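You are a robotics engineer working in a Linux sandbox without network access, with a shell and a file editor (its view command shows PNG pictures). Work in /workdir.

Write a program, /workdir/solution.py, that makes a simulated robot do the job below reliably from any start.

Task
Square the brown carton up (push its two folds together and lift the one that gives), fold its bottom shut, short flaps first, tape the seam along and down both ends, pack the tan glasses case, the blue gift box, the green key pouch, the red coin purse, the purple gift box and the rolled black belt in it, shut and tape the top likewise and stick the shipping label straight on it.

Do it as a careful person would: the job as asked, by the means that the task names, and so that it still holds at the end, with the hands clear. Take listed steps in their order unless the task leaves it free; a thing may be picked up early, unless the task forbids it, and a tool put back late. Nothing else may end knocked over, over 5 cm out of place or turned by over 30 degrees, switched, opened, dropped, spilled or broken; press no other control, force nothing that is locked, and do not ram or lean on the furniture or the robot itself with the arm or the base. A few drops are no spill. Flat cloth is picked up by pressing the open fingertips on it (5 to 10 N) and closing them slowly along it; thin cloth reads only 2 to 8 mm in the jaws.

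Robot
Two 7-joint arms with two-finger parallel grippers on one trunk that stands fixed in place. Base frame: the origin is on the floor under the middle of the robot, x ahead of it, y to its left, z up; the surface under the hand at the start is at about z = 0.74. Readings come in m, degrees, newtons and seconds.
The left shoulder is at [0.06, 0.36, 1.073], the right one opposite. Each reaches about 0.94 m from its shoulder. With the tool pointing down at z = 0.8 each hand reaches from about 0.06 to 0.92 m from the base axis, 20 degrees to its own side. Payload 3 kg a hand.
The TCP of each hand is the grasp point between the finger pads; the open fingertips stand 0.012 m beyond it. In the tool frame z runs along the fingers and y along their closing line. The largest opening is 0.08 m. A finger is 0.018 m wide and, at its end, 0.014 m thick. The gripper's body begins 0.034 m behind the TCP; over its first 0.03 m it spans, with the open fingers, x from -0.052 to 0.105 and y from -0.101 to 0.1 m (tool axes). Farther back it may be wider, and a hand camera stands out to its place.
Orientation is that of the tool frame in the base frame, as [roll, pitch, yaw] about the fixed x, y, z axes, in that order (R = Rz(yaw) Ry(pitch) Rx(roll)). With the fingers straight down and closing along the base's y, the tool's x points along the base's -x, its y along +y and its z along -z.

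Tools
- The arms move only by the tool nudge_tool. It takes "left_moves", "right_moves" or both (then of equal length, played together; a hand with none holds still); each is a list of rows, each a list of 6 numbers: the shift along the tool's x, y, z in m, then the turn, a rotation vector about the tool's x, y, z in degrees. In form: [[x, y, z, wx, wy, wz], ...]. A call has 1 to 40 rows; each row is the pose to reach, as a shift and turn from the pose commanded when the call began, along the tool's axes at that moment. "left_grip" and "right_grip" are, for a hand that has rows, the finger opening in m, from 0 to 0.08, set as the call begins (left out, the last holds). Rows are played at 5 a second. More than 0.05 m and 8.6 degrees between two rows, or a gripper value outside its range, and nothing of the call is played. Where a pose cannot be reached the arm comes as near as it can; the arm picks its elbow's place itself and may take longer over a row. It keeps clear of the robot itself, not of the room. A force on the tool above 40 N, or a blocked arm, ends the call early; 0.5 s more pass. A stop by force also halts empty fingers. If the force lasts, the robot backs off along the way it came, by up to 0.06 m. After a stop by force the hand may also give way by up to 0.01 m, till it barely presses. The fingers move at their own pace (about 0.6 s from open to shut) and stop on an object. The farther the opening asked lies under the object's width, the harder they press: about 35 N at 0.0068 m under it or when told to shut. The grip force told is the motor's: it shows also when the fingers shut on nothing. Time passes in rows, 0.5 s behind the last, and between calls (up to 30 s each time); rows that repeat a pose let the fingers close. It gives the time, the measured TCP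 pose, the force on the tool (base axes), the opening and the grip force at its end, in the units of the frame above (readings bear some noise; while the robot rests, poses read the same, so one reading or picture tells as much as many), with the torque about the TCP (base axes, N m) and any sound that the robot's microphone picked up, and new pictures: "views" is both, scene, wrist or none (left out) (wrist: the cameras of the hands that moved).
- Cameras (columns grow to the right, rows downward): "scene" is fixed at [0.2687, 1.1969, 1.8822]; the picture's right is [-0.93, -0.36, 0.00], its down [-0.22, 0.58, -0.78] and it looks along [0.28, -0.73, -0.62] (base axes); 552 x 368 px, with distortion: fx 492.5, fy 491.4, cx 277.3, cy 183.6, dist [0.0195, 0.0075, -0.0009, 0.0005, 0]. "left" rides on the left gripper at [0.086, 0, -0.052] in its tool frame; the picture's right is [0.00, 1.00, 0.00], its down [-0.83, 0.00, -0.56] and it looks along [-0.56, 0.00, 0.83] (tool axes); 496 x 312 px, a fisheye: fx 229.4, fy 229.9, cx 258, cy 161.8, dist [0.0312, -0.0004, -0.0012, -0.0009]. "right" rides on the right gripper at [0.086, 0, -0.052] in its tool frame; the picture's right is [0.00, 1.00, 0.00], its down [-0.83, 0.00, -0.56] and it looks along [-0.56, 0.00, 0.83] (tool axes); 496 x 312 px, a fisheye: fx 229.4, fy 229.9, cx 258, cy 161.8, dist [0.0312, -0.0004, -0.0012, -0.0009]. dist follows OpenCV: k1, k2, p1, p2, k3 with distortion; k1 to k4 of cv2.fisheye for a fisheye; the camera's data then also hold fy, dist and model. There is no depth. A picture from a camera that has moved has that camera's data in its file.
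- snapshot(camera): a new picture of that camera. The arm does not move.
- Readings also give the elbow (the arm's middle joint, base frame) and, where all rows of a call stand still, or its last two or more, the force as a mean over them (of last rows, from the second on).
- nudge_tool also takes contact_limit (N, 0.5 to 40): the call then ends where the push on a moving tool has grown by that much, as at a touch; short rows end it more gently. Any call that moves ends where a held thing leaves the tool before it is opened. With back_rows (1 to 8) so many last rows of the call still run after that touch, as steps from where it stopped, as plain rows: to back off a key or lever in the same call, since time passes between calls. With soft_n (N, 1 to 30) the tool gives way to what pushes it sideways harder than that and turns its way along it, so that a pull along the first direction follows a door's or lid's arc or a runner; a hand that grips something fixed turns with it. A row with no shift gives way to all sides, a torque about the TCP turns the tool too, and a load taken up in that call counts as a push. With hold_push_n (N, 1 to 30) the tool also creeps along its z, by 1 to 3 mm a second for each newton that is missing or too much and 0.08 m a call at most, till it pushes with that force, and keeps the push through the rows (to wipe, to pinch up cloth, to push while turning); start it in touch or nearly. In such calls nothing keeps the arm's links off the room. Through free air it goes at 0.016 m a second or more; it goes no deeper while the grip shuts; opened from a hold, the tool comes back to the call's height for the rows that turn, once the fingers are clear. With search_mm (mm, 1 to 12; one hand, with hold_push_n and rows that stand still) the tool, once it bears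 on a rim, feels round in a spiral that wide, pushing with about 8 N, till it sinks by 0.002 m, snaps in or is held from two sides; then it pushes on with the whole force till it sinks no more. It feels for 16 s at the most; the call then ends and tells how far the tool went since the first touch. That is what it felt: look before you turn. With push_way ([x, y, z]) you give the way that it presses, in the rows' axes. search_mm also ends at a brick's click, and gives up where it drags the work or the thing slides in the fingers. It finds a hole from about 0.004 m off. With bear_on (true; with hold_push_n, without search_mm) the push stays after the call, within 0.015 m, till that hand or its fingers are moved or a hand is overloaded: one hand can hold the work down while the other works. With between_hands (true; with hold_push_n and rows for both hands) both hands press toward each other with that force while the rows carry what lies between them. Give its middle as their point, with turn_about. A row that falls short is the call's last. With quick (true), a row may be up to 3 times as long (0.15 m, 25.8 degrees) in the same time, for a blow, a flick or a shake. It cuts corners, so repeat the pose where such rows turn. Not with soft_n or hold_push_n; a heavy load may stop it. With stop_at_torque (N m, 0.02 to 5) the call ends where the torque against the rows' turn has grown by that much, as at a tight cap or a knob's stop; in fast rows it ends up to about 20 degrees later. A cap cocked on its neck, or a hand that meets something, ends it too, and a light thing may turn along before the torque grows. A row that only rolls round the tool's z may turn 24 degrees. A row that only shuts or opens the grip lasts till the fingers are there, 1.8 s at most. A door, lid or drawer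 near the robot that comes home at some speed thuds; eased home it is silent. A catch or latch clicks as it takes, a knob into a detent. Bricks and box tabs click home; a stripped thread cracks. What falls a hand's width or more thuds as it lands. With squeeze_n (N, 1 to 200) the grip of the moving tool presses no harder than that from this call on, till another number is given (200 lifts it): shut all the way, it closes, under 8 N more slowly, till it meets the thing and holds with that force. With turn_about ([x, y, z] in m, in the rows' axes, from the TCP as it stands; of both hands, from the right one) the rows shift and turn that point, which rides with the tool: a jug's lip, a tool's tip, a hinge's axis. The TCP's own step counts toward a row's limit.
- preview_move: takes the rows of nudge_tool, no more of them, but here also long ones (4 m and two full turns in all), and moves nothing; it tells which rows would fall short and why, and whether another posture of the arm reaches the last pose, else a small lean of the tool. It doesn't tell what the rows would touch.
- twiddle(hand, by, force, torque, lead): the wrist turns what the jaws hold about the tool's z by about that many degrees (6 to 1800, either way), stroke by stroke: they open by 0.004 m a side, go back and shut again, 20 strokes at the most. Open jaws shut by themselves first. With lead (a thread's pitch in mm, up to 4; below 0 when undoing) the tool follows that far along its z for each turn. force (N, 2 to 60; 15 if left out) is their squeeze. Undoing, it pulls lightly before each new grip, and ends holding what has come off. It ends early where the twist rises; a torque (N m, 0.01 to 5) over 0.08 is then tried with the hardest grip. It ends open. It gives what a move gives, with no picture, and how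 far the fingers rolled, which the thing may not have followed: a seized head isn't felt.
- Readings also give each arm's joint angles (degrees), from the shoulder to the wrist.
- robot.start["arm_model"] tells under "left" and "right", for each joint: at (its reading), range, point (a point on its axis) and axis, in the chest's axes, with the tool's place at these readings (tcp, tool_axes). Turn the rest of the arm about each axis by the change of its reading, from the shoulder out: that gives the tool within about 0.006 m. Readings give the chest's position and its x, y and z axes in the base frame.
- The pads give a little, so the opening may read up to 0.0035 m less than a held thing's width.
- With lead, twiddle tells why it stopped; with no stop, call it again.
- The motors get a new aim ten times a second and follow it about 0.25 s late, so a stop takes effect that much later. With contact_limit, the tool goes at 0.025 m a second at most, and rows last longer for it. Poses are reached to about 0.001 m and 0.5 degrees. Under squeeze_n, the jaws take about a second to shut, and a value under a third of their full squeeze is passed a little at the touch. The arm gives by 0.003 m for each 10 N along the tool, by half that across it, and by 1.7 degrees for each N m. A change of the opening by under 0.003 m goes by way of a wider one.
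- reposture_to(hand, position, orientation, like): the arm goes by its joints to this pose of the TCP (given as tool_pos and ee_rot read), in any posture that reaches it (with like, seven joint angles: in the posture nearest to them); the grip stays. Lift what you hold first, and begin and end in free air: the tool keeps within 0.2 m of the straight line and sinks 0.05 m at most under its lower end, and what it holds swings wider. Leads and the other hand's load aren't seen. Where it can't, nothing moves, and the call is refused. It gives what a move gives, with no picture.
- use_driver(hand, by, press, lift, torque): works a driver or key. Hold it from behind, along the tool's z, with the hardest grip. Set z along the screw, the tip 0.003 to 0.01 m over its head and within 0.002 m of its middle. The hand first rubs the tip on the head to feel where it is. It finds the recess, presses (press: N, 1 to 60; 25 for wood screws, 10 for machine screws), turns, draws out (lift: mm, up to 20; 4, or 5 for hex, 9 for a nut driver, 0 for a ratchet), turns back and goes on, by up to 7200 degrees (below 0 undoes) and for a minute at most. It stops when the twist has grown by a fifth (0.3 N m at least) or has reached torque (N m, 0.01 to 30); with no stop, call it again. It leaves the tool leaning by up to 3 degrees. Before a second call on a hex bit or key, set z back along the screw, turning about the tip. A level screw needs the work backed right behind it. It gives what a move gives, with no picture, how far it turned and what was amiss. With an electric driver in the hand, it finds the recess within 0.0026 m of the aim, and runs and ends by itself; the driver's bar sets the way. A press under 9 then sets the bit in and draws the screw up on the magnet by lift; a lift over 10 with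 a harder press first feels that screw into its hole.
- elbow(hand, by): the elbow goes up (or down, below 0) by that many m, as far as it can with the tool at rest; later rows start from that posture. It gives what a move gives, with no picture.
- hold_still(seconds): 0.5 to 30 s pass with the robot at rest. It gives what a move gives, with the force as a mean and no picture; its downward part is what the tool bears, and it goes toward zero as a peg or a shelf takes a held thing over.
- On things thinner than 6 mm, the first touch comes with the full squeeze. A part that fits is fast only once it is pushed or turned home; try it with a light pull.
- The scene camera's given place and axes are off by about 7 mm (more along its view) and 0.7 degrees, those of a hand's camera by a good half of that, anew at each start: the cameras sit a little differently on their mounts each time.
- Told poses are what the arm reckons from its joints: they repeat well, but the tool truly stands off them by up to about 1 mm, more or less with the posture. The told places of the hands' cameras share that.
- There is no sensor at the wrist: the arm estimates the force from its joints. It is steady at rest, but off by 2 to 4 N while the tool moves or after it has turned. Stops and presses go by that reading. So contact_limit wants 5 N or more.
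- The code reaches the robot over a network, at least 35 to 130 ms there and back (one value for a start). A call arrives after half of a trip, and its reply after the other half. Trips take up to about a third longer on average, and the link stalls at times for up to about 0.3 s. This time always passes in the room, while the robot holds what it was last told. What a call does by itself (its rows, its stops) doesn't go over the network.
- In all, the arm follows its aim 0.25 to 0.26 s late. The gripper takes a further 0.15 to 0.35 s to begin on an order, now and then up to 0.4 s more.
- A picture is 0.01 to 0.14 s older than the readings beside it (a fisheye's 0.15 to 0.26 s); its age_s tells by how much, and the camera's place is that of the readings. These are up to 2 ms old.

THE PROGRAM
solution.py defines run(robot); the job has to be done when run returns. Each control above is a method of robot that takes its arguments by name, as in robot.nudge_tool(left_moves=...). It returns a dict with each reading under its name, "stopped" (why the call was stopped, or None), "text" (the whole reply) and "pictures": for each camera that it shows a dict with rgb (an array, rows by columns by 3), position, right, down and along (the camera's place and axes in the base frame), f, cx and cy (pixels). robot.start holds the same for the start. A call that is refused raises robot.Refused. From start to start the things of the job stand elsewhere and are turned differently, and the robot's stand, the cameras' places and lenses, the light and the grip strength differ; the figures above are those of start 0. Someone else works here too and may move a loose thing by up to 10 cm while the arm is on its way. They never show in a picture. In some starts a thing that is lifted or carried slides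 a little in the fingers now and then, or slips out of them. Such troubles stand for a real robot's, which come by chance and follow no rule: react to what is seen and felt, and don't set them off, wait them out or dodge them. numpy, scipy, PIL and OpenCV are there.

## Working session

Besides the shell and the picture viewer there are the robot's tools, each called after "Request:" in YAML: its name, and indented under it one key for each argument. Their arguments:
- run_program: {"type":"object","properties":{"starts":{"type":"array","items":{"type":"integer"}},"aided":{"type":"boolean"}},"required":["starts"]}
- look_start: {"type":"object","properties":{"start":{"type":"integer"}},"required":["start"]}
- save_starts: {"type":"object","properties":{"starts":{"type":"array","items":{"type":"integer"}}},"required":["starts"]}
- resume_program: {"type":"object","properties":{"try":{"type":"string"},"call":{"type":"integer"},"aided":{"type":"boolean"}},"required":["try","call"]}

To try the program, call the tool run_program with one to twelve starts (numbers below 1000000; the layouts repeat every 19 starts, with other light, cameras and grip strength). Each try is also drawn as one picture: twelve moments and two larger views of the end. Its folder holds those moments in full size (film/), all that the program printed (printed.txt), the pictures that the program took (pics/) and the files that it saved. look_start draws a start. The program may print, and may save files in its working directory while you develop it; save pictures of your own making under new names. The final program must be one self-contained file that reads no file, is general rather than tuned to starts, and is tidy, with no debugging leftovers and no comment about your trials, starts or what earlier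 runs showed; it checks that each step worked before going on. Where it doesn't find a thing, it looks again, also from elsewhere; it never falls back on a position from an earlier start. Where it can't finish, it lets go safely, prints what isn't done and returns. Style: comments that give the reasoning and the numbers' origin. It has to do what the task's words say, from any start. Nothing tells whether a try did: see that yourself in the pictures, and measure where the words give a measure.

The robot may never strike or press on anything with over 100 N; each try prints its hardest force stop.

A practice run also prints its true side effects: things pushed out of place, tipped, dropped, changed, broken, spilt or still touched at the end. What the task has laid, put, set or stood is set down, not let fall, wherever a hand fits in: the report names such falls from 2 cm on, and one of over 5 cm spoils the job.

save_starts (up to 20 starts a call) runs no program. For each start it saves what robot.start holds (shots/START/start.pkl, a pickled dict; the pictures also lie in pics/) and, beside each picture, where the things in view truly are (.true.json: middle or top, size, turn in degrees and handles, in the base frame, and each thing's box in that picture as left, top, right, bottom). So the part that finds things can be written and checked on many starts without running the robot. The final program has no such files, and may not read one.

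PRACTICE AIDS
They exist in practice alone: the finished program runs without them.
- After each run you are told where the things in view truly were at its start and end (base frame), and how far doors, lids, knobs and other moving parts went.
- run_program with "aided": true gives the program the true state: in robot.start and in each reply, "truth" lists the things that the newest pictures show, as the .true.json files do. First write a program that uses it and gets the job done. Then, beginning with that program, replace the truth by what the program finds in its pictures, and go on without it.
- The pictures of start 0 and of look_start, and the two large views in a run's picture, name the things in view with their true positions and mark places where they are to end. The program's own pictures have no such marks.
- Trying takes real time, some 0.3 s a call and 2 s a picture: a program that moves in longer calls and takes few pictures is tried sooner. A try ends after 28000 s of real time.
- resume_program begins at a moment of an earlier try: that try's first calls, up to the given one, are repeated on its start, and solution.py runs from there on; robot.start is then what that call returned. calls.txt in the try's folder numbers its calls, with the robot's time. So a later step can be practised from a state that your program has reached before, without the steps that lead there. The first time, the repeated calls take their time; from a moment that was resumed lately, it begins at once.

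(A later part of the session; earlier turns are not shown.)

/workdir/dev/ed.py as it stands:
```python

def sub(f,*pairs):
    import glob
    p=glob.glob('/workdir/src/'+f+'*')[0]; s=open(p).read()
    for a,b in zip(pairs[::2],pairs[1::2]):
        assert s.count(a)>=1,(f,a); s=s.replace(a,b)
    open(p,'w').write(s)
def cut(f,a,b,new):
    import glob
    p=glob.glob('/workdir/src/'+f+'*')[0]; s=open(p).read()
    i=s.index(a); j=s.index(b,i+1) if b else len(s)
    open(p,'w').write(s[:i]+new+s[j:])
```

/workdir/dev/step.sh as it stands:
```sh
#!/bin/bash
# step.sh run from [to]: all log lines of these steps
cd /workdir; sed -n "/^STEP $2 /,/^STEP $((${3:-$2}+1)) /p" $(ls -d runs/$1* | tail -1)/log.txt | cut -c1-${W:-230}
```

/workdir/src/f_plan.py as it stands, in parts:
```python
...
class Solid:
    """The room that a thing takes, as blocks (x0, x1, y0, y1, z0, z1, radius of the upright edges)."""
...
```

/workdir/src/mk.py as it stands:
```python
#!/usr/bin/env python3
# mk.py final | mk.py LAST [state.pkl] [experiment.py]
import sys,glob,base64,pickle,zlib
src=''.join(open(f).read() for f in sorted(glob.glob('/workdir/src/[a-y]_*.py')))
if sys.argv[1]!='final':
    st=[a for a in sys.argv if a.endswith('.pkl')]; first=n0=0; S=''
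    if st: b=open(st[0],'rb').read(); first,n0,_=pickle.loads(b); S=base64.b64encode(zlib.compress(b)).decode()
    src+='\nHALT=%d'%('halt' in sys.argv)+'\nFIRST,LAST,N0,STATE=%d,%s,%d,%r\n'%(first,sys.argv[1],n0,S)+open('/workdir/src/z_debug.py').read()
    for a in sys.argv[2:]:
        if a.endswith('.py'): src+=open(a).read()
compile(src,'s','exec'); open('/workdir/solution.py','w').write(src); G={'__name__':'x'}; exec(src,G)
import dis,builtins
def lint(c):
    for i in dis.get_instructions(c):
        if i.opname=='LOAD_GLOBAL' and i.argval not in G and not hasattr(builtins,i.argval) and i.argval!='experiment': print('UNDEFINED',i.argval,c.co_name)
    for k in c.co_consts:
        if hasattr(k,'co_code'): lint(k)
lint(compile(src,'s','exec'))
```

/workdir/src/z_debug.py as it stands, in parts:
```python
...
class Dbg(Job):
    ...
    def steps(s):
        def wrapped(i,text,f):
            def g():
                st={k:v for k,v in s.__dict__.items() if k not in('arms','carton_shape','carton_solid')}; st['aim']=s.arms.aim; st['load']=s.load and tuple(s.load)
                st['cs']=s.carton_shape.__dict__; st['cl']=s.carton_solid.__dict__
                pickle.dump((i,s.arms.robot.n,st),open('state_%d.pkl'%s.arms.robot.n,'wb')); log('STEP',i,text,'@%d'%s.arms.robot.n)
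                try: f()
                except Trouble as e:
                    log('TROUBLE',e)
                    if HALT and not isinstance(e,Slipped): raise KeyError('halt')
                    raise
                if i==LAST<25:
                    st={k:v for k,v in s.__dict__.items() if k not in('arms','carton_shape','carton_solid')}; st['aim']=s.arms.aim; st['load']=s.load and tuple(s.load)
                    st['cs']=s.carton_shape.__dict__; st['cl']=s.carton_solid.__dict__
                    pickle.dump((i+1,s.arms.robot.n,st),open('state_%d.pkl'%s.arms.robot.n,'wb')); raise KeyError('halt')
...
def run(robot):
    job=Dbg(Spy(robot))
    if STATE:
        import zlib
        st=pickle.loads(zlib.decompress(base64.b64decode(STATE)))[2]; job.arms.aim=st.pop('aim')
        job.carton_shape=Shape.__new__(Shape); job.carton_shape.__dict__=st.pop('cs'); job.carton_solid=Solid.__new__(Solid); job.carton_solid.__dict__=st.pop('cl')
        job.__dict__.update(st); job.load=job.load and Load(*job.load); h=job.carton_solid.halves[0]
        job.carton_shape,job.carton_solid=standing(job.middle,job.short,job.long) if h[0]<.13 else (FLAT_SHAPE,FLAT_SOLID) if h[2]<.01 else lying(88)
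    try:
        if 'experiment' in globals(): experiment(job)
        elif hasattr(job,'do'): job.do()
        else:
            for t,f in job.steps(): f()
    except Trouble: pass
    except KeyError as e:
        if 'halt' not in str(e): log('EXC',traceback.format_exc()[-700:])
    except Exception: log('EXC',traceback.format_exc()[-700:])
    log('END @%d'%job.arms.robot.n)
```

Request:
run_program:
  starts: [169,195,198,202]
  aided: true

```text
start 169: the program ran to its end; ended at 12 s after 9 calls; force stops 0; side effects: none; picture: runs/065_start169/film.png
truly, at the start (base frame, m): brown carton middle [0.707, 0.202, 0.742], turned -95.0 degrees; tan glasses case middle [0.674, 0.571, 0.756], turned -76.0 degrees; brown carton inside top [0.662, 0.206, 0.828], turned -95.0 degrees; blue gift box middle [0.893, -0.335, 0.751], turned 131.0 degrees; green key pouch middle [0.629, -0.357, 0.751], turned 39.0 degrees; red coin purse middle [0.938, 0.274, 0.752], turned -107.0 degrees; purple gift box middle [0.747, -0.323, 0.754], turned -83.0 degrees; rolled black belt middle [0.69, 0.435, 0.755], turned -145.0 degrees; shipping label middle [0.857, 0.453, 0.815], turned -75.0 degrees; brown carton left bottom flap middle [0.62, 0.245, 0.749], turned to 0.0 degrees (shut 90.0, open 0.0); brown carton front bottom flap middle [0.613, 0.21, 0.742], turned to 0.0 degrees (shut 90.0, open 0.0); brown carton left wall middle [0.71, 0.237, 0.749], turned to 2.0 degrees (shut 90.0, open 0.0); brown carton back bottom flap middle [0.599, 0.041, 0.752], turned to 0.0 degrees (shut 90.0, open 0.0); brown carton left top flap middle [0.799, 0.229, 0.749], turned to 0.0 degrees (shut 90.0, open 0.0); brown carton front top flap middle [0.8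, 0.194, 0.742], turned to 0.0 degrees (shut 90.0, open 0.0); brown carton back wall middle [0.692, 0.033, 0.752], turned to 178.0 degrees (shut 90.0, open 0.0)
truly, at the end (base frame, m): brown carton middle [0.707, 0.202, 0.742], turned -95.0 degrees; tan glasses case middle [0.674, 0.571, 0.756], turned -76.0 degrees; brown carton inside top [0.662, 0.206, 0.828], turned -95.0 degrees; blue gift box middle [0.893, -0.335, 0.751], turned 131.0 degrees; green key pouch middle [0.629, -0.357, 0.751], turned 39.0 degrees; red coin purse middle [0.938, 0.274, 0.752], turned -107.0 degrees; purple gift box middle [0.747, -0.323, 0.754], turned -83.0 degrees; rolled black belt middle [0.69, 0.435, 0.755], turned -145.0 degrees; shipping label middle [0.857, 0.453, 0.815], turned -75.0 degrees; red tape gun middle [0.797, -0.169, 0.769], turned -4.0 degrees; brown carton left wall middle [0.71, 0.237, 0.749], turned to 2.0 degrees (shut 90.0, open 0.0); brown carton left top flap middle [0.799, 0.229, 0.749], turned to 0.0 degrees (shut 90.0, open 0.0); brown carton left bottom flap middle [0.62, 0.245, 0.749], turned to 0.0 degrees (shut 90.0, open 0.0); label feeder middle [0.882, 0.459, 0.777], turned -75.0 degrees; brown carton front top flap middle [0.8, 0.194, 0.742], turned to 0.0 degrees (shut 90.0, open 0.0); brown carton front bottom flap middle [0.613, 0.21, 0.742], turned to 0.0 degrees (shut 90.0, open 0.0)
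truly, parts that move: brown carton left bottom flap turns from 90 (shut) to 0 (open) degrees: 0 at the start, 0 to 0 on the way, 0 at the end; brown carton front bottom flap turns from 90 (shut) to 0 (open) degrees: 0 at the start, 0 to 0 on the way, 0 at the end; brown carton left wall turns from 90 (shut) to 0 (open) degrees: 2 at the start, 2 to 2 on the way, 2 at the end; brown carton back bottom flap turns from 90 (shut) to 0 (open) degrees: 0 at the start, 0 to 0 on the way, 0 at the end; brown carton left top flap turns from 90 (shut) to 0 (open) degrees: 0 at the start, 0 to 0 on the way, 0 at the end; brown carton front top flap turns from 90 (shut) to 0 (open) degrees: 0 at the start, 0 to 0 on the way, 0 at the end; brown carton back wall turns from 90 (shut) to 0 (open) degrees: 178 at the start, 178 to 178 on the way, 178 at the end; brown carton back top flap turns from 90 (shut) to 0 (open) degrees: 0 at the start, 0 to 0 on the way, 0 at the end

start 195: the program ran to its end; ended at 12 s after 9 calls; force stops 0; side effects: none; picture: runs/065_start195/film.png
truly, at the start (base frame, m): tan glasses case middle [0.701, 0.576, 0.756], turned 5.0 degrees; brown carton inside top [0.699, 0.204, 0.828], turned -98.0 degrees; blue gift box middle [0.823, -0.374, 0.751], turned -111.0 degrees; green key pouch middle [0.696, -0.303, 0.751], turned -1.0 degrees; red coin purse middle [0.74, 0.378, 0.752], turned -2.0 degrees; purple gift box middle [0.921, -0.34, 0.754], turned -179.0 degrees; rolled black belt middle [0.63, 0.402, 0.755], turned -79.0 degrees; shipping label middle [0.868, 0.401, 0.815], turned -89.0 degrees; brown carton left bottom flap middle [0.659, 0.245, 0.749], turned to 0.0 degrees (shut 90.0, open 0.0);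 brown carton front bottom flap middle [0.65, 0.21, 0.742], turned to 0.0 degrees (shut 90.0, open 0.0); brown carton right bottom flap middle [0.627, 0.007, 0.745], turned to -0.0 degrees (shut 90.0, open 0.0); brown carton back bottom flap middle [0.627, 0.042, 0.752], turned to 0.0 degrees (shut 90.0, open 0.0); brown carton left wall middle [0.748, 0.232, 0.749], turned to 2.0 degrees (shut 90.0, open 0.0)
truly, at the end (base frame, m): brown carton middle [0.743, 0.198, 0.742], turned -98.0 degrees; tan glasses case middle [0.701, 0.576, 0.756], turned 5.0 degrees; brown carton inside top [0.699, 0.204, 0.828], turned -98.0 degrees; blue gift box middle [0.823, -0.374, 0.751], turned -111.0 degrees; green key pouch middle [0.696, -0.303, 0.751], turned -1.0 degrees; red coin purse middle [0.74, 0.378, 0.752], turned -2.0 degrees; purple gift box middle [0.921, -0.34, 0.754], turned -179.0 degrees; rolled black belt middle [0.63, 0.402, 0.755], turned -79.0 degrees; shipping label middle [0.868, 0.401, 0.815], turned -89.0 degrees; red tape gun middle [0.725, -0.173, 0.769], turned 5.0 degrees; brown carton left wall middle [0.748, 0.232, 0.749], turned to 2.0 degrees (shut 90.0, open 0.0); brown carton left bottom flap middle [0.659, 0.245, 0.749], turned to 0.0 degrees (shut 90.0, open 0.0); label feeder middle [0.894, 0.401, 0.777], turned -89.0 degrees; brown carton front bottom flap middle [0.65, 0.21, 0.742], turned to 0.0 degrees (shut 90.0, open 0.0); brown carton left top flap middle [0.837, 0.22, 0.749], turned to 0.0 degrees (shut 90.0, open 0.0); brown carton front top flap middle [0.836, 0.185, 0.742], turned to 0.0 degrees (shut 90.0, open 0.0)
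truly, parts that move: brown carton left bottom flap turns from 90 (shut) to 0 (open) degrees: 0 at the start, 0 to 0 on the way, 0 at the end; brown carton front bottom flap turns from 90 (shut) to 0 (open) degrees: 0 at the start, 0 to 0 on the way, 0 at the end; brown carton right bottom flap turns from 90 (shut) to 0 (open) degrees: -0 at the start, -0 to -0 on the way, -0 at the end; brown carton back bottom flap turns from 90 (shut) to 0 (open) degrees: 0 at the start, 0 to 0 on the way, 0 at the end; brown carton left wall turns from 90 (shut) to 0 (open) degrees: 2 at the start, 2 to 2 on the way, 2 at the end; brown carton right wall turns from 90 (shut) to 0 (open) degrees: 2 at the start, 2 to 2 on the way, 2 at the end; brown carton back wall turns from 90 (shut) to 0 (open) degrees: 178 at the start, 178 to 178 on the way, 178 at the end; brown carton back top flap turns from 90 (shut) to 0 (open) degrees: 0 at the start, 0 to 0 on the way, 0 at the end

start 198: the program ran to its end; ended at 12 s after 9 calls; force stops 0; side effects: none; picture: runs/065_start198/film.png
truly, at the start (base frame, m): brown carton middle [0.676, 0.218, 0.742], turned -91.0 degrees; tan glasses case middle [0.864, 0.568, 0.756], turned 180.0 degrees; brown carton inside top [0.632, 0.219, 0.828], turned -91.0 degrees; blue gift box middle [0.898, -0.347, 0.751], turned 151.0 degrees; green key pouch middle [0.652, -0.319, 0.751], turned -13.0 degrees; red coin purse middle [0.904, 0.237, 0.752], turned 41.0 degrees; purple gift box middle [0.755, -0.448, 0.754], turned 15.0 degrees; rolled black belt middle [0.666, 0.415, 0.755], turned 123.0 degrees; shipping label middle [0.787, 0.442, 0.815], turned -91.0 degrees; brown carton right bottom flap middle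 [0.583, 0.015, 0.745], turned to -0.0 degrees (shut 90.0, open 0.0); brown carton back bottom flap middle [0.58, 0.05, 0.752], turned to 0.0 degrees (shut 90.0, open 0.0); brown carton left bottom flap middle [0.587, 0.255, 0.749], turned to 0.0 degrees (shut 90.0, open 0.0); brown carton back wall middle [0.673, 0.049, 0.752], turned to 178.0 degrees (shut 90.0, open 0.0); brown carton front bottom flap middle [0.582, 0.22, 0.742], turned to 0.0 degrees (shut 90.0, open 0.0); brown carton left wall middle [0.677, 0.254, 0.749], turned to 2.0 degrees (shut 90.0, open 0.0); brown carton back top flap middle [0.767, 0.047, 0.752], turned to 0.0 degrees (shut 90.0, open 0.0)
truly, at the end (base frame, m): brown carton middle [0.676, 0.218, 0.742], turned -91.0 degrees; tan glasses case middle [0.864, 0.568, 0.756], turned 180.0 degrees; brown carton inside top [0.632, 0.219, 0.828], turned -91.0 degrees; blue gift box middle [0.898, -0.347, 0.751], turned 151.0 degrees; green key pouch middle [0.652, -0.319, 0.751], turned -13.0 degrees; red coin purse middle [0.904, 0.237, 0.752], turned 41.0 degrees; purple gift box middle [0.755, -0.448, 0.754], turned 15.0 degrees; rolled black belt middle [0.666, 0.415, 0.755], turned 123.0 degrees; shipping label middle [0.787, 0.442, 0.815], turned -91.0 degrees; red tape gun middle [0.798, -0.173, 0.769], turned 5.0 degrees; label feeder middle [0.813, 0.442, 0.777], turned -91.0 degrees; brown carton left wall middle [0.677, 0.254, 0.749], turned to 2.0 degrees (shut 90.0, open 0.0); brown carton left top flap middle [0.767, 0.252, 0.749], turned to 0.0 degrees (shut 90.0, open 0.0); brown carton front top flap middle [0.77, 0.217, 0.742], turned to 0.0 degrees (shut 90.0, open 0.0); brown carton left bottom flap middle [0.587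, 0.255, 0.749], turned to 0.0 degrees (shut 90.0, open 0.0); brown carton front bottom flap middle [0.582, 0.22, 0.742], turned to 0.0 degrees (shut 90.0, open 0.0)
truly, parts that move: brown carton right bottom flap turns from 90 (shut) to 0 (open) degrees: -0 at the start, -0 to -0 on the way, -0 at the end; brown carton back bottom flap turns from 90 (shut) to 0 (open) degrees: 0 at the start, 0 to 0 on the way, 0 at the end; brown carton left bottom flap turns from 90 (shut) to 0 (open) degrees: 0 at the start, 0 to 0 on the way, 0 at the end; brown carton back wall turns from 90 (shut) to 0 (open) degrees: 178 at the start, 178 to 178 on the way, 178 at the end; brown carton front bottom flap turns from 90 (shut) to 0 (open) degrees: 0 at the start, 0 to 0 on the way, 0 at the end; brown carton left wall turns from 90 (shut) to 0 (open) degrees: 2 at the start, 2 to 2 on the way, 2 at the end; brown carton back top flap turns from 90 (shut) to 0 (open) degrees: 0 at the start, 0 to 0 on the way, 0 at the end; brown carton front top flap turns from 90 (shut) to 0 (open) degrees: 0 at the start, 0 to 0 on the way, 0 at the end

start 202: the program ran to its end; ended at 11 s after 9 calls; force stops 0; side effects: none; picture: runs/065_start202/film.png
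truly, at the start (base frame, m): brown carton middle [0.738, 0.185, 0.742], turned -90.0 degrees; tan glasses case middle [0.621, 0.502, 0.756], turned -87.0 degrees; brown carton inside top [0.693, 0.185, 0.828], turned -90.0 degrees; blue gift box middle [0.763, -0.32, 0.751], turned -2.0 degrees; green key pouch middle [0.686, -0.401, 0.751], turned 168.0 degrees; red coin purse middle [0.939, 0.263, 0.752], turned 51.0 degrees; purple gift box middle [0.887, -0.383, 0.754], turned 143.0 degrees; rolled black belt middle [0.753, 0.417, 0.755], turned -167.0 degrees; shipping label middle [0.848, 0.45, 0.815], turned -90.0 degrees; red tape gun middle [0.752, -0.2, 0.769], turned 0.0 degrees; brown carton back bottom flap middle [0.644, 0.015, 0.752], turned to 0.0 degrees (shut 90.0, open 0.0); brown carton back wall middle [0.738, 0.015, 0.752], turned to 178.0 degrees (shut 90.0, open 0.0); brown carton left bottom flap middle [0.648, 0.22, 0.749], turned to 0.0 degrees (shut 90.0, open 0.0); brown carton back top flap middle [0.832, 0.015, 0.752], turned to 0.0 degrees (shut 90.0, open 0.0); brown carton front bottom flap middle [0.644, 0.185, 0.742], turned to 0.0 degrees (shut 90.0, open 0.0); brown carton left wall middle [0.738, 0.22, 0.749], turned to 2.0 degrees (shut 90.0, open 0.0)
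truly, at the end (base frame, m): brown carton middle [0.738, 0.185, 0.742], turned -90.0 degrees; tan glasses case middle [0.621, 0.502, 0.756], turned -87.0 degrees; brown carton inside top [0.693, 0.185, 0.828], turned -90.0 degrees; blue gift box middle [0.763, -0.32, 0.751], turned -2.0 degrees; green key pouch middle [0.686, -0.401, 0.751], turned 168.0 degrees; red coin purse middle [0.939, 0.263, 0.752], turned 51.0 degrees; purple gift box middle [0.887, -0.383, 0.754], turned 143.0 degrees; rolled black belt middle [0.753, 0.417, 0.755], turned -167.0 degrees; shipping label middle [0.848, 0.45, 0.815], turned -90.0 degrees; red tape gun middle [0.752, -0.2, 0.769], turned 0.0 degrees; brown carton left wall middle [0.738, 0.22, 0.749], turned to 2.0 degrees (shut 90.0, open 0.0); brown carton left bottom flap middle [0.648, 0.22, 0.749], turned to 0.0 degrees (shut 90.0, open 0.0); label feeder middle [0.874, 0.45, 0.777], turned -90.0 degrees; brown carton left top flap middle [0.828, 0.22, 0.749], turned to 0.0 degrees (shut 90.0, open 0.0); brown carton front bottom flap middle [0.644, 0.185, 0.742], turned to 0.0 degrees (shut 90.0, open 0.0); brown carton front top flap middle [0.832, 0.185, 0.742], turned to 0.0 degrees (shut 90.0, open 0.0)
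truly, parts that move: brown carton back bottom flap turns from 90 (shut) to 0 (open) degrees: 0 at the start, 0 to 0 on the way, 0 at the end; brown carton back wall turns from 90 (shut) to 0 (open) degrees: 178 at the start, 178 to 178 on the way, 178 at the end; brown carton left bottom flap turns from 90 (shut) to 0 (open) degrees: 0 at the start, 0 to 0 on the way, 0 at the end; brown carton back top flap turns from 90 (shut) to 0 (open) degrees: 0 at the start, 0 to 0 on the way, 0 at the end; brown carton front bottom flap turns from 90 (shut) to 0 (open) degrees: 0 at the start, 0 to 0 on the way, 0 at the end; brown carton left wall turns from 90 (shut) to 0 (open) degrees: 2 at the start, 2 to 2 on the way, 2 at the end; brown carton left top flap turns from 90 (shut) to 0 (open) degrees: 0 at the start, 0 to 0 on the way, 0 at the end; brown carton front top flap turns from 90 (shut) to 0 (open) degrees: 0 at the start, 0 to 0 on the way, 0 at the end
```

```bash
cd /workdir && tail -15 runs/065_start169/log.txt | cut -c1-200
```

```text
 c7 t11 |L 719 331 1080 F3,5,4 w80 |R 720 -240 1080 F-1,0,-1 w80 
SURVEY 6 cart(-0 1 -0) tape(-0 0 1) ship(-2 0 -0) gree(-1 1 1) red (-0 1 0) tan (-1 0 1) purp(-1 1 1) blue(-1 1 -0) roll(-1 1 -0)
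EXC Traceback (most recent call last):
  File "solution.py", line 2161, in run
    elif hasattr(job,'do'): job.do()
                            ~~~~~~^^
  File "solution.py", line 2039, in do
    step()
    ~~~~^^
  File "solution.py", line 2138, in g
    pickle.dump((i,s.arms.robot.n,st),open('state_%d.pkl'%s.arms.robot.n,'wb')); log('STEP',i,text,'@%d'%s.arms.robot.n)
    ~~~~~~~~~~~^^^^^^^^^^^^^^^^^^^^^^^^^^^^^^^^^^^^^^^^^^^^^^^^^^^^^^^^^^^^^^^^
_pickle.PicklingError: Can't pickle <class '<run_path>.Solid'>: import of module '<run_path>' failed

END @9
```

```bash
cd /workdir && cat > /tmp/e.py <<'E'
exec(open('/workdir/dev/ed.py').read())
sub('z_',"st['cl']=s.carton_solid.__dict__","st['cl']=s.carton_solid.__dict__; st['leaflet']=[(c.__dict__,p) for c,p in s.leaflet]",
"        job.__dict__.update(st);","""        for k,(d,p) in enumerate(st.setdefault('leaflet',[])): c=Solid.__new__(Solid); c.__dict__=d; st['leaflet'][k]=(c,p)
        job.__dict__.update(st);""")
E
python3 /tmp/e.py && src/mk.py 25; grep -h SURVEY runs/065*/log.txt
```

```text
SURVEY 6 cart(-0 1 -0) tape(-0 0 1) ship(-2 0 -0) gree(-1 1 1) red (-0 1 0) tan (-1 0 1) purp(-1 1 1) blue(-1 1 -0) roll(-1 1 -0)
SURVEY 6 cart(1 -1 0) tape(0 -1 1) ship(-0 -2 0) gree(-0 -1 -1) red (-0 -1 -1) tan (-0 -0 -1) purp(1 -2 -0) blue(-0 -2 0) roll(-1 -1 0)
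SURVEY 6 cart(0 3 -0) tape(-0 2 0) ship(-1 1 0) gree(-0 2 1) red (-1 2 0) tan (-1 2 0) purp(-0 2 0) blue(0 2 0) roll(0 1 0)
SURVEY 6 cart(-0 2 0) tape(-1 2 0) ship(-2 2 0) gree(-0 2 0) red (-1 2 -0) tan (-2 1 -0) purp(-0 2 0) blue(-0 2 0) roll(-2 1 0)
```

Request:
run_program:
  starts: [169,195,198,202]
  aided: true

```text
start 169: the program ran to its end; ended at 1290 s after 486 calls; force stops 0; side effects: none; picture: runs/066_start169/film.png
truly, at the start (base frame, m): brown carton middle [0.707, 0.202, 0.742], turned -95.0 degrees; tan glasses case middle [0.674, 0.571, 0.756], turned -76.0 degrees; brown carton inside top [0.662, 0.206, 0.828], turned -95.0 degrees; blue gift box middle [0.893, -0.335, 0.751], turned 131.0 degrees; green key pouch middle [0.629, -0.357, 0.751], turned 39.0 degrees; red coin purse middle [0.938, 0.274, 0.752], turned -107.0 degrees; purple gift box middle [0.747, -0.323, 0.754], turned -83.0 degrees; rolled black belt middle [0.69, 0.435, 0.755], turned -145.0 degrees; shipping label middle [0.857, 0.453, 0.815], turned -75.0 degrees; brown carton left bottom flap middle [0.62, 0.245, 0.749], turned to 0.0 degrees (shut 90.0, open 0.0); brown carton front bottom flap middle [0.613, 0.21, 0.742], turned to 0.0 degrees (shut 90.0, open 0.0); brown carton left wall middle [0.71, 0.237, 0.749], turned to 2.0 degrees (shut 90.0, open 0.0); brown carton back bottom flap middle [0.599, 0.041, 0.752], turned to 0.0 degrees (shut 90.0, open 0.0); brown carton left top flap middle [0.799, 0.229, 0.749], turned to 0.0 degrees (shut 90.0, open 0.0); brown carton front top flap middle [0.8, 0.194, 0.742], turned to 0.0 degrees (shut 90.0, open 0.0); brown carton back wall middle [0.692, 0.033, 0.752], turned to 178.0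 degrees (shut 90.0, open 0.0)
truly, at the end (base frame, m): brown carton middle [0.629, -0.041, 0.792], turned 170.0 degrees; shipping label middle [0.635, 0.001, 0.845], turned -100.0 degrees; brown carton back top flap middle [0.647, 0.088, 0.843], turned to 89.8 degrees (shut 90.0, open 0.0); brown carton back wall middle [0.654, 0.13, 0.792], turned to 91.8 degrees (shut 90.0, open 0.0); brown carton right top flap middle [0.564, 0.06, 0.839], turned to 89.9 degrees (shut 90.0, open 0.0); brown carton right wall middle [0.522, 0.066, 0.792], turned to 88.2 degrees (shut 90.0, open 0.0)
truly, parts that move: brown carton left bottom flap turns from 90 (shut) to 0 (open) degrees: 0 at the start, 0 to 150.4 on the way, 89.7 at the end; brown carton front bottom flap turns from 90 (shut) to 0 (open) degrees: 0 at the start, 0 to 90.3 on the way, 90 at the end; brown carton left wall turns from 90 (shut) to 0 (open) degrees: 2 at the start, 2 to 132 on the way, 88.2 at the end; brown carton back bottom flap turns from 90 (shut) to 0 (open) degrees: 0 at the start, 0 to 90.2 on the way, 90 at the end; brown carton left top flap turns from 90 (shut) to 0 (open) degrees: 0 at the start, -68.1 to 142.8 on the way, 89.9 at the end; brown carton front top flap turns from 90 (shut) to 0 (open) degrees: 0 at the start, -67.3 to 90.3 on the way, 90.2 at the end; brown carton back wall turns from 90 (shut) to 0 (open) degrees: 178 at the start, 48 to 178 on the way, 91.8 at the end; brown carton back top flap turns from 90 (shut) to 0 (open) degrees: 0 at the start, -67 to 90 on the way, 89.8 at the end

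start 195: the program ran to its end; ended at 352 s after 137 calls; force stops 0; side effects: none; picture: runs/066_start195/film.png
truly, at the start (base frame, m): tan glasses case middle [0.701, 0.576, 0.756], turned 5.0 degrees; brown carton inside top [0.699, 0.204, 0.828], turned -98.0 degrees; blue gift box middle [0.823, -0.374, 0.751], turned -111.0 degrees; green key pouch middle [0.696, -0.303, 0.751], turned -1.0 degrees; red coin purse middle [0.74, 0.378, 0.752], turned -2.0 degrees; purple gift box middle [0.921, -0.34, 0.754], turned -179.0 degrees; rolled black belt middle [0.63, 0.402, 0.755], turned -79.0 degrees; shipping label middle [0.868, 0.401, 0.815], turned -89.0 degrees; brown carton left bottom flap middle [0.659, 0.245, 0.749], turned to 0.0 degrees (shut 90.0, open 0.0); brown carton front bottom flap middle [0.65, 0.21, 0.742], turned to 0.0 degrees (shut 90.0, open 0.0); brown carton right bottom flap middle [0.627, 0.007, 0.745], turned to -0.0 degrees (shut 90.0, open 0.0); brown carton back bottom flap middle [0.627, 0.042, 0.752], turned to 0.0 degrees (shut 90.0, open 0.0); brown carton left wall middle [0.748, 0.232, 0.749], turned to 2.0 degrees (shut 90.0, open 0.0)
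truly, at the end (base frame, m): brown carton middle [0.622, 0.195, 0.742], turned -90.0 degrees; tan glasses case middle [0.701, 0.576, 0.756], turned 5.0 degrees; brown carton inside top [0.577, 0.195, 0.828], turned -90.0 degrees; blue gift box middle [0.823, -0.374, 0.751], turned -111.0 degrees; green key pouch middle [0.696, -0.303, 0.751], turned -1.0 degrees; red coin purse middle [0.74, 0.378, 0.752], turned -2.0 degrees; purple gift box middle [0.921, -0.34, 0.754], turned -179.0 degrees; rolled black belt middle [0.63, 0.402, 0.755], turned -79.0 degrees; shipping label middle [0.868, 0.401, 0.815], turned -89.0 degrees; brown carton left bottom flap middle [0.532, 0.238, 0.781], turned to 0.2 degrees (shut 90.0, open 0.0); brown carton left wall middle [0.622, 0.238, 0.781], turned to 24.6 degrees (shut 90.0, open 0.0); brown carton left top flap middle [0.712, 0.238, 0.781], turned to 0.0 degrees (shut 90.0, open 0.0); brown carton front bottom flap middle [0.528, 0.195, 0.742], turned to 0.1 degrees (shut 90.0, open 0.0); brown carton front top flap middle [0.716, 0.195, 0.742], turned to 0.1 degrees (shut 90.0, open 0.0); red tape gun middle [0.725, -0.173, 0.769], turned 5.0 degrees; brown carton back bottom flap middle [0.528, 0.04, 0.816], turned to 0.1 degrees (shut 90.0, open 0.0)
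truly, parts that move: brown carton left bottom flap turns from 90 (shut) to 0 (open) degrees: 0 at the start, 0 to 0.2 on the way, 0.2 at the end; brown carton front bottom flap turns from 90 (shut) to 0 (open) degrees: 0 at the start, 0 to 0.1 on the way, 0.1 at the end; brown carton right bottom flap turns from 90 (shut) to 0 (open) degrees: -0 at the start, -0 to -0 on the way, 0 at the end; brown carton back bottom flap turns from 90 (shut) to 0 (open) degrees: 0 at the start, 0 to 0.1 on the way, 0.1 at the end; brown carton left wall turns from 90 (shut) to 0 (open) degrees: 2 at the start, 2 to 90.4 on the way, 24.6 at the end; brown carton right wall turns from 90 (shut) to 0 (open) degrees: 2 at the start, 2 to 90.4 on the way, 24.6 at the end; brown carton back wall turns from 90 (shut) to 0 (open) degrees: 178 at the start, 89.6 to 178 on the way, 155.4 at the end; brown carton back top flap turns from 90 (shut) to 0 (open) degrees: 0 at the start, 0 to 0 on the way, 0 at the end

start 198: the program ran to its end; ended at 1294 s after 479 calls; force stops 0; side effects: none; picture: runs/066_start198/film.png
truly, at the start (base frame, m): brown carton middle [0.676, 0.218, 0.742], turned -91.0 degrees; tan glasses case middle [0.864, 0.568, 0.756], turned 180.0 degrees; brown carton inside top [0.632, 0.219, 0.828], turned -91.0 degrees; blue gift box middle [0.898, -0.347, 0.751], turned 151.0 degrees; green key pouch middle [0.652, -0.319, 0.751], turned -13.0 degrees; red coin purse middle [0.904, 0.237, 0.752], turned 41.0 degrees; purple gift box middle [0.755, -0.448, 0.754], turned 15.0 degrees; rolled black belt middle [0.666, 0.415, 0.755], turned 123.0 degrees; shipping label middle [0.787, 0.442, 0.815], turned -91.0 degrees; brown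 carton right bottom flap middle [0.583, 0.015, 0.745], turned to -0.0 degrees (shut 90.0, open 0.0); brown carton back bottom flap middle [0.58, 0.05, 0.752], turned to 0.0 degrees (shut 90.0, open 0.0); brown carton left bottom flap middle [0.587, 0.255, 0.749], turned to 0.0 degrees (shut 90.0, open 0.0); brown carton back wall middle [0.673, 0.049, 0.752], turned to 178.0 degrees (shut 90.0, open 0.0); brown carton front bottom flap middle [0.582, 0.22, 0.742], turned to 0.0 degrees (shut 90.0, open 0.0); brown carton left wall middle [0.677, 0.254, 0.749], turned to 2.0 degrees (shut 90.0, open 0.0); brown carton back top flap middle [0.767, 0.047, 0.752], turned to 0.0 degrees (shut 90.0, open 0.0)
truly, at the end (base frame, m): brown carton middle [0.634, -0.048, 0.792], turned 170.0 degrees; shipping label middle [0.637, -0.007, 0.845], turned -100.0 degrees; brown carton back top flap middle [0.651, 0.081, 0.843], turned to 90.0 degrees (shut 90.0, open 0.0); brown carton back wall middle [0.659, 0.124, 0.792], turned to 91.7 degrees (shut 90.0, open 0.0); label feeder middle [0.813, 0.442, 0.777], turned -91.0 degrees; brown carton right top flap middle [0.569, 0.053, 0.839], turned to 89.9 degrees (shut 90.0, open 0.0); brown carton right wall middle [0.526, 0.059, 0.792], turned to 88.3 degrees (shut 90.0, open 0.0)
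truly, parts that move: brown carton right bottom flap turns from 90 (shut) to 0 (open) degrees: -0 at the start, -0 to 149.4 on the way, 89.7 at the end; brown carton back bottom flap turns from 90 (shut) to 0 (open) degrees: 0 at the start, 0 to 90.1 on the way, 90 at the end; brown carton left bottom flap turns from 90 (shut) to 0 (open) degrees: 0 at the start, 0 to 149.9 on the way, 89.7 at the end; brown carton back wall turns from 90 (shut) to 0 (open) degrees: 178 at the start, 47.6 to 178 on the way, 91.7 at the end; brown carton front bottom flap turns from 90 (shut) to 0 (open) degrees: 0 at the start, -0.1 to 90.3 on the way, 90 at the end; brown carton left wall turns from 90 (shut) to 0 (open) degrees: 2 at the start, 2 to 132.5 on the way, 88.3 at the end; brown carton back top flap turns from 90 (shut) to 0 (open) degrees: 0 at the start, -67.4 to 90.2 on the way, 90 at the end; brown carton front top flap turns from 90 (shut) to 0 (open) degrees: 0 at the start, -66.5 to 90.3 on the way, 90.2 at the end

start 202: the program ran to its end; ended at 1200 s after 457 calls; force stops 0; side effects: none; picture: runs/066_start202/film.png
truly, at the start (base frame, m): brown carton middle [0.738, 0.185, 0.742], turned -90.0 degrees; tan glasses case middle [0.621, 0.502, 0.756], turned -87.0 degrees; brown carton inside top [0.693, 0.185, 0.828], turned -90.0 degrees; blue gift box middle [0.763, -0.32, 0.751], turned -2.0 degrees; green key pouch middle [0.686, -0.401, 0.751], turned 168.0 degrees; red coin purse middle [0.939, 0.263, 0.752], turned 51.0 degrees; purple gift box middle [0.887, -0.383, 0.754], turned 143.0 degrees; rolled black belt middle [0.753, 0.417, 0.755], turned -167.0 degrees; shipping label middle [0.848, 0.45, 0.815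], turned -90.0 degrees; red tape gun middle [0.752, -0.2, 0.769], turned 0.0 degrees; brown carton back bottom flap middle [0.644, 0.015, 0.752], turned to 0.0 degrees (shut 90.0, open 0.0); brown carton back wall middle [0.738, 0.015, 0.752], turned to 178.0 degrees (shut 90.0, open 0.0); brown carton left bottom flap middle [0.648, 0.22, 0.749], turned to 0.0 degrees (shut 90.0, open 0.0); brown carton back top flap middle [0.832, 0.015, 0.752], turned to 0.0 degrees (shut 90.0, open 0.0); brown carton front bottom flap middle [0.644, 0.185, 0.742], turned to 0.0 degrees (shut 90.0, open 0.0); brown carton left wall middle [0.738, 0.22, 0.749], turned to 2.0 degrees (shut 90.0, open 0.0)
truly, at the end (base frame, m): brown carton middle [0.632, -0.059, 0.792], turned 169.0 degrees; shipping label middle [0.639, -0.015, 0.845], turned -101.0 degrees; brown carton back top flap middle [0.653, 0.07, 0.843], turned to 90.0 degrees (shut 90.0, open 0.0); brown carton back wall middle [0.661, 0.113, 0.792], turned to 91.8 degrees (shut 90.0, open 0.0); brown carton right top flap middle [0.57, 0.044, 0.839], turned to 89.9 degrees (shut 90.0, open 0.0); red tape gun middle [0.748, -0.196, 0.769], turned 1.0 degrees; brown carton right wall middle [0.527, 0.051, 0.792], turned to 88.2 degrees (shut 90.0, open 0.0); brown carton front top flap middle [0.641, -0.016, 0.843], turned to 90.2 degrees (shut 90.0, open 0.0); label feeder middle [0.874, 0.45, 0.777], turned -90.0 degrees
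truly, parts that move: brown carton back bottom flap turns from 90 (shut) to 0 (open) degrees: 0 at the start, 0 to 90.1 on the way, 90 at the end; brown carton back wall turns from 90 (shut) to 0 (open) degrees: 178 at the start, 48.1 to 178 on the way, 91.8 at the end; brown carton left bottom flap turns from 90 (shut) to 0 (open) degrees: 0 at the start, 0 to 149.9 on the way, 89.7 at the end; brown carton back top flap turns from 90 (shut) to 0 (open) degrees: 0 at the start, -67.4 to 90.2 on the way, 90 at the end; brown carton front bottom flap turns from 90 (shut) to 0 (open) degrees: 0 at the start, 0 to 90.3 on the way, 90 at the end; brown carton left wall turns from 90 (shut) to 0 (open) degrees: 2 at the start, 2 to 131.9 on the way, 88.2 at the end; brown carton left top flap turns from 90 (shut) to 0 (open) degrees: 0 at the start, -67.7 to 142.7 on the way, 89.9 at the end; brown carton front top flap turns from 90 (shut) to 0 (open) degrees: 0 at the start, -67.5 to 90.3 on the way, 90.2 at the end
```

```bash
cd /workdir && dev/s.sh 066 | cut -c1-250 | head -90; W=220 dev/step.sh 066_start195 2 | head -24
```

```text
## runs/066_start169
STEP 7 tape the bottom @85
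  LOC carton (645 49 -10.7) err(5 0 -1) off 7 f0.77
  TAPE 0.33 0.41 0.53 0.79
STEP 11 spread the short top flaps @175
  LOC carton (619 52 -91.8) err(-0 5 0) off 6 f0.87
STEP 13 pack the red coin purse @214
  LOC carton (618 50 -91.9) err(-1 5 1) off 1 f0.72 s0.51 f0.10 f0.09 f0.10 f0.04 f0.07 f0.04
STEP 15 pack the tan glasses case @253
   c261 t674 |L 666 465 928 F0,-2,0 w0  STOP stopped in row 7 (left hand): the held thing left the tool; the commanded pose is now the measured one
  TROUBLE the load slipped out of the fingers
STEP 15 pack the tan glasses case @274
  LOC carton (619 55 -92.3) err(-0 5 1) off 1 f0.76
STEP 19 turn the top's seam to the robot @330
  LOC carton (618 50 -93.3) err(-1 5 -0) off 1 f0.86
STEP 21 tape the top @348
  droop -14.5
  TROUBLE the tape gun has turned in the fingers
  LOC carton (640 45 -10.3) off 1 f0.64 s0.89 f0.63 f0.38 f0.64 f0.12
STEP 21 tape the top @376
  LOC carton (640 45 -10.3) off 0 f0.64 s0.89 f0.64 f0.40 f0.47 f0.17
  TAPE 0.36 0.40 0.53 0.79
STEP 23 lay the label on the top @451
  LOC carton (644 46 -10.1) off 2 f0.67 s0.95 f0.65 f0.57 f0.50
  label f1.00
  Done.
  END @486
## runs/066_start195
STEP 3 stand it bottom up @35
  LOC carton (621 114 0.3) off None f0.04 s0.42 f0.19 f0.24 f0.24 f0.10 f0.05 f0.17
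  SURVEY s0.44 f0.30 f0.07 f0.30 f0.28 f0.06 s0.43 f0.07 f0.25 f0.30 f0.28 f0.06 s0.43 f0.25 f0.17 f0.09 f0.25 f0.07
  TROUBLE not seen on the table: carton
  LOC carton (621 114 0.3) off None f0.05 s0.42 f0.18 f0.17 f0.24 f0.23 f0.12 f0.18
  SURVEY s0.44 f0.31 f0.06 f0.30 f0.28 f0.06 f0.07 s0.43 f0.06 f0.30 f0.25 f0.28 f0.06 f0.07 s0.43 f0.25 f0.18 f0.08 f0.25 f0.08
  LOC carton (621 114 0.3) off None f0.04 s0.43 f0.19 f0.16 f0.22 f0.24 f0.14 f0.18
  SURVEY s0.44 f0.30 f0.06 f0.32 f0.31 f0.06 s0.43 f0.06 f0.23 f0.32 f0.31 f0.05 s0.43 f0.24 f0.15 f0.09 f0.23 f0.08
  LOC carton (621 114 0.3) off None f0.05 s0.42 f0.21 f0.14 f0.22 f0.23 f0.13 f0.15
  SURVEY s0.44 f0.06 f0.29 f0.32 f0.30 f0.06 s0.44 f0.06 f0.32 f0.24 f0.30 f0.06 s0.43 f0.24 f0.16 f0.10 f0.25 f0.08
  LOC carton (621 114 0.3) off None f0.05 s0.43 f0.19 f0.24 f0.25 f0.06 f0.13 f0.18
  SURVEY s0.44 f0.30 f0.06 f0.31 f0.30 f0.06 s0.43 f0.06 f0.31 f0.24 f0.30 f0.06 s0.43 f0.24 f0.16 f0.09 f0.24 f0.08
  Not done: stand it bottom up; fold the short bottom flaps; turn the bottom's seam to the robot; fold the long bottom flaps; tape the bottom; turn the carton over; spread the long top flaps; turn the carton for packing; spread the 
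  END @137
## runs/066_start198
STEP 7 tape the bottom @103
  LOC carton (650 43 -10.3) err(5 1 -1) off 9 f0.88
  TAPE 0.35 0.43 0.50 0.81
STEP 8 turn the carton over @170
  LOC carton (651 43 -10.0) err(6 1 -1) off 1 f0.87
STEP 11 spread the short top flaps @199
  LOC carton (625 40 -92.1) err(0 5 -0) off 4 f0.90
STEP 13 pack the red coin purse @225
  LOC carton (625 43 -91.8) err(-0 5 1) off 2 f0.74 s0.51 f0.09 f0.07 f0.07 f0.06 f0.09 f0.08 f0.03
STEP 15 pack the tan glasses case @264
  LOC carton (626 50 -91.6) err(0 6 1) off 2 f0.76
STEP 17 pack the rolled black belt @323
  LOC carton (627 48 -91.6) err(1 5 1) off 1 f0.71 s0.50 f0.06 f0.07 f0.01 f0.03 f0.05
STEP 19 turn the top's seam to the robot @349
  LOC carton (627 48 -92.5) err(1 6 1) off 2 f0.88
  TAPE 0.41 0.43 0.51 0.80
  label f1.00
  Done.
  END @479
## runs/066_start202
  TAPE 0.32 0.44 0.50 0.82
STEP 11 spread the short top flaps @190
  LOC carton (629 31 -92.4) err(-0 6 1) off 5 f0.87
STEP 13 pack the red coin purse @229
  LOC carton (627 33 -92.3) err(-1 6 1) off 2 f0.76
STEP 14 pack the green key pouch @249
  LOC carton (628 37 -92.1) err(-0 5 1) off 4 f0.74 s0.54 f0.09 f0.05 f0.08 f0.06 f0.13 f0.04
STEP 15 pack the tan glasses case @268
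  LOC carton (627 38 -92.1) err(-1 6 1) off 1 f0.76
STEP 16 pack the purple gift box @283
  LOC carton (628 32 -92.4) err(-0 5 1) off 6 f0.75 s0.62 f0.06 f0.10 f0.07 f0.06 f0.20
STEP 17 pack the rolled black belt @298
  LOC carton (627 33 -92.3) err(-1 6 1) off 1 f0.75
STEP 18 fold the short top flaps @314
  LOC carton (628 33 -92.6) err(-0 6 0) off 1 f0.82
STEP 19 turn the top's seam to the robot @325
  LOC carton (629 33 -93.2) err(1 6 -0) off 1 f0.84
  TAPE 0.43 0.42 0.50 0.81
STEP 23 lay the label on the top @422
  LOC carton (649 28 -11.2) err(-1 2 -0) off 1 f0.68 s0.93 f0.69 f0.58 f0.55
  label f1.00
  Done.
  END @457
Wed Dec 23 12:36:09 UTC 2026
STEP 2 square the carton up @19
 c20 t52 |L 591 304 1040 F1,0,1 w80 |R 591 -76 1040 F4,0,0 w80 
LOC carton (621 114 0.3) err(0 -1 0) off 0 f0.84
 c23 t57 |L 620 338 824 F1,0,1 w80 |R 622 -62 836 F0,0,0 w80 
 c24 t58 |L 620 338 824 F1,0,1 w40 
 c25 t60 |L 620 338 753 F0,-1,6 w40 |R 623 -62 766 F1,0,2 w80 
 c26 t63 |L 620 327 754 F0,28,2 w40 |R 626 -52 781 F2,-29,3 w80 
 c27 t66 |L 620 318 754 F0,11,2 w40 |R 624 -42 843 F2,-9,2 w80 
 c28 t71 |L 621 277 756 F1,7,5 w40 |R 623 27 927 F2,-4,2 w80 
 c29 t72 |R 623 32 927 F1,-4,2 w80 
 c30 t74 |L 621 456 974 F1,1,2 w40 
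 c31 t78 |R 618 145 890 F3,-1,2 w80 
 c32 t106 hold_still |L 621 455 974 F2,1,1 w40 |R 618 146 890 F3,-1,1 w80 
 c33 t134 hold_still |L 621 455 974 F2,0,1 w40 |R 618 146 890 F2,-1,2 w80 
 c34 t137 |R 623 27 928 F2,1,1 w80 
 c35 t139 |R 622 27 978 F2,1,1 w80 
STEP 3 stand it bottom up @35
```

```bash
cd /workdir && for r in runs/06[0-46]*; do echo -n "${r#runs/} "; grep -A16 "^STEP 2 " $r/log.txt | grep "^ c" | grep -v snap | sed -n '4,11p' | sed 's/.*|R//; s/ w[0-9]* *//; s/.*|L.*//' | awk '{printf "%s %s | ", $3, $4}'; echo; done; grep -h -A2 "^STEP 2 " runs/066_start195/log.txt | tail -1; ls runs/066_start195/film
```

```text
060_start133 766 F2,1,-2 | 782 F0,-26,-1 | 844 F1,-7,-1 | 928 F-1,-6,2 | 928 F1,-6,1 |   | 888 F4,-1,0 | 888 F2,-2,0 | 
060_start137 767 F1,0,1 | 781 F2,-28,3 | 844 F0,-9,3 | 927 F1,-5,3 | 927 F0,-3,2 |   | 916 F1,3,8SHORT | 928 F-1,0,11 | 
060_start140 767 F1,2,1 | 779 F-5,-26,2 | 843 F-2,-6,4 | 927 F0,-3,2 | 928 F0,-3,3 |   | 888 F0,4,4 | 887 F-1,4,3 | 
060_start143 767 F-2,1,2 | 782 F0,-27,3 | 845 F1,-9,3 | 927 F0,-4,3 | 928 F-1,-4,4 |   | 887 F0,1,3 | 887 F0,1,3 | 
061_start156 766 F2,1,-2 | 780 F2,-26,2 | 843 F2,-9,3 | 928 F3,-5,5 | 928 F1,-5,4 |   | 890 F1,1,4 | 890 F1,1,3 | 
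061_start159 767 F-1,-1,1 | 781 F-1,-28,3 | 844 F-1,-8,2 | 928 F-1,-5,4 | 928 F-3,-5,4 |   | 890 F-2,0,3 | 890 F-2,-1,2 | 
062_start175 766 F0,0,0 | 780 F-1,-30,3 | 844 F0,-9,4 | 927 F0,-4,2 | 927 F-1,-5,2 |   | 890 F-2,-1,2 | 890 F0,-1,1 | 
062_start178 767 F-1,-2,0 | 779 F-7,-29,2 | 843 F-4,-12,2 | 927 F-1,-5,4 | 928 F0,-4,4 |   | 889 F-1,-1,2 | 889 F-1,-2,1 | 
063_start153 767 F0,0,0 | 782 F-1,-26,2 | 844 F-2,-9,-1 | 928 F-1,-4,3 | 928 F1,-6,3 |   | 890 F0,0,2 | 890 F0,-1,2 | 
063_start155 766 F-1,-2,1 | 782 F-1,-26,4 | 844 F-2,-8,4 | 927 F-1,-4,2 | 927 F-1,-4,2 |   | 890 F-2,0,3 | 890 F-2,0,1 | 
063_start161 767 F-2,0,0 | 782 F-1,-29,3 | 844 F-1,-10,4 | 927 F-2,-5,2 | 927 F-2,-3,2 |   | 889 F-1,0,5 | 889 F-2,-1,4 | 
063_start169 767 F0,-1,0 | 781 F0,-30,2 | 844 F0,-10,2 | 928 F0,-7,3 | 928 F0,-5,4 |   | 890 F0,0,2 | 890 F0,0,1 | 
064_start153 766 F-2,-1,-2 | 782 F-1,-29,0 | 844 F0,-9,0 | 927 F-2,-7,2 | 928 F-2,-6,4 |   | 889 F0,-1,1 | 888 F-2,-1,2 | 
064_start169 766 F1,0,0 | 780 F0,-28,2 | 844 F-2,-10,2 | 927 F-1,-6,3 | 928 F1,-3,4 |   | 889 F-1,0,2 | 889 F0,0,2 | 
066_start169 766 F1,-1,0 | 780 F1,-28,2 | 843 F1,-10,3 | 927 F1,-6,2 | 928 F1,-5,4 |   | 891 F-1,0,2 | 890 F-1,1,3 | 
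066_start195 766 F1,0,2 | 781 F2,-29,3 | 843 F2,-9,2 | 927 F2,-4,2 | 927 F1,-4,2 |   | 890 F3,-1,2 | 890 F3,-1,1 | 
066_start198 766 F-1,0,1 | 780 F-2,-29,3 | 844 F0,-10,2 | 927 F-1,-3,4 | 927 F-2,-3,3 |   | 888 F-2,2,2 | 888 F-2,1,3 | 
066_start202 767 F0,0,2 | 780 F-1,-28,5 | 844 F-2,-11,3 | 927 F-2,-4,4 | 927 F0,-3,6 |   | 889 F-2,-1,3 | 889 F-2,-1,3 | 
LOC carton (621 114 0.3) err(0 -1 0) off 0 f0.84
00_0s.png
01_12s.png
02_48s.png
03_63s.png
04_78s.png
05_144s.png
06_167s.png
07_212s.png
08_238s.png
09_268s.png
10_321s.png
11_352s.png
```

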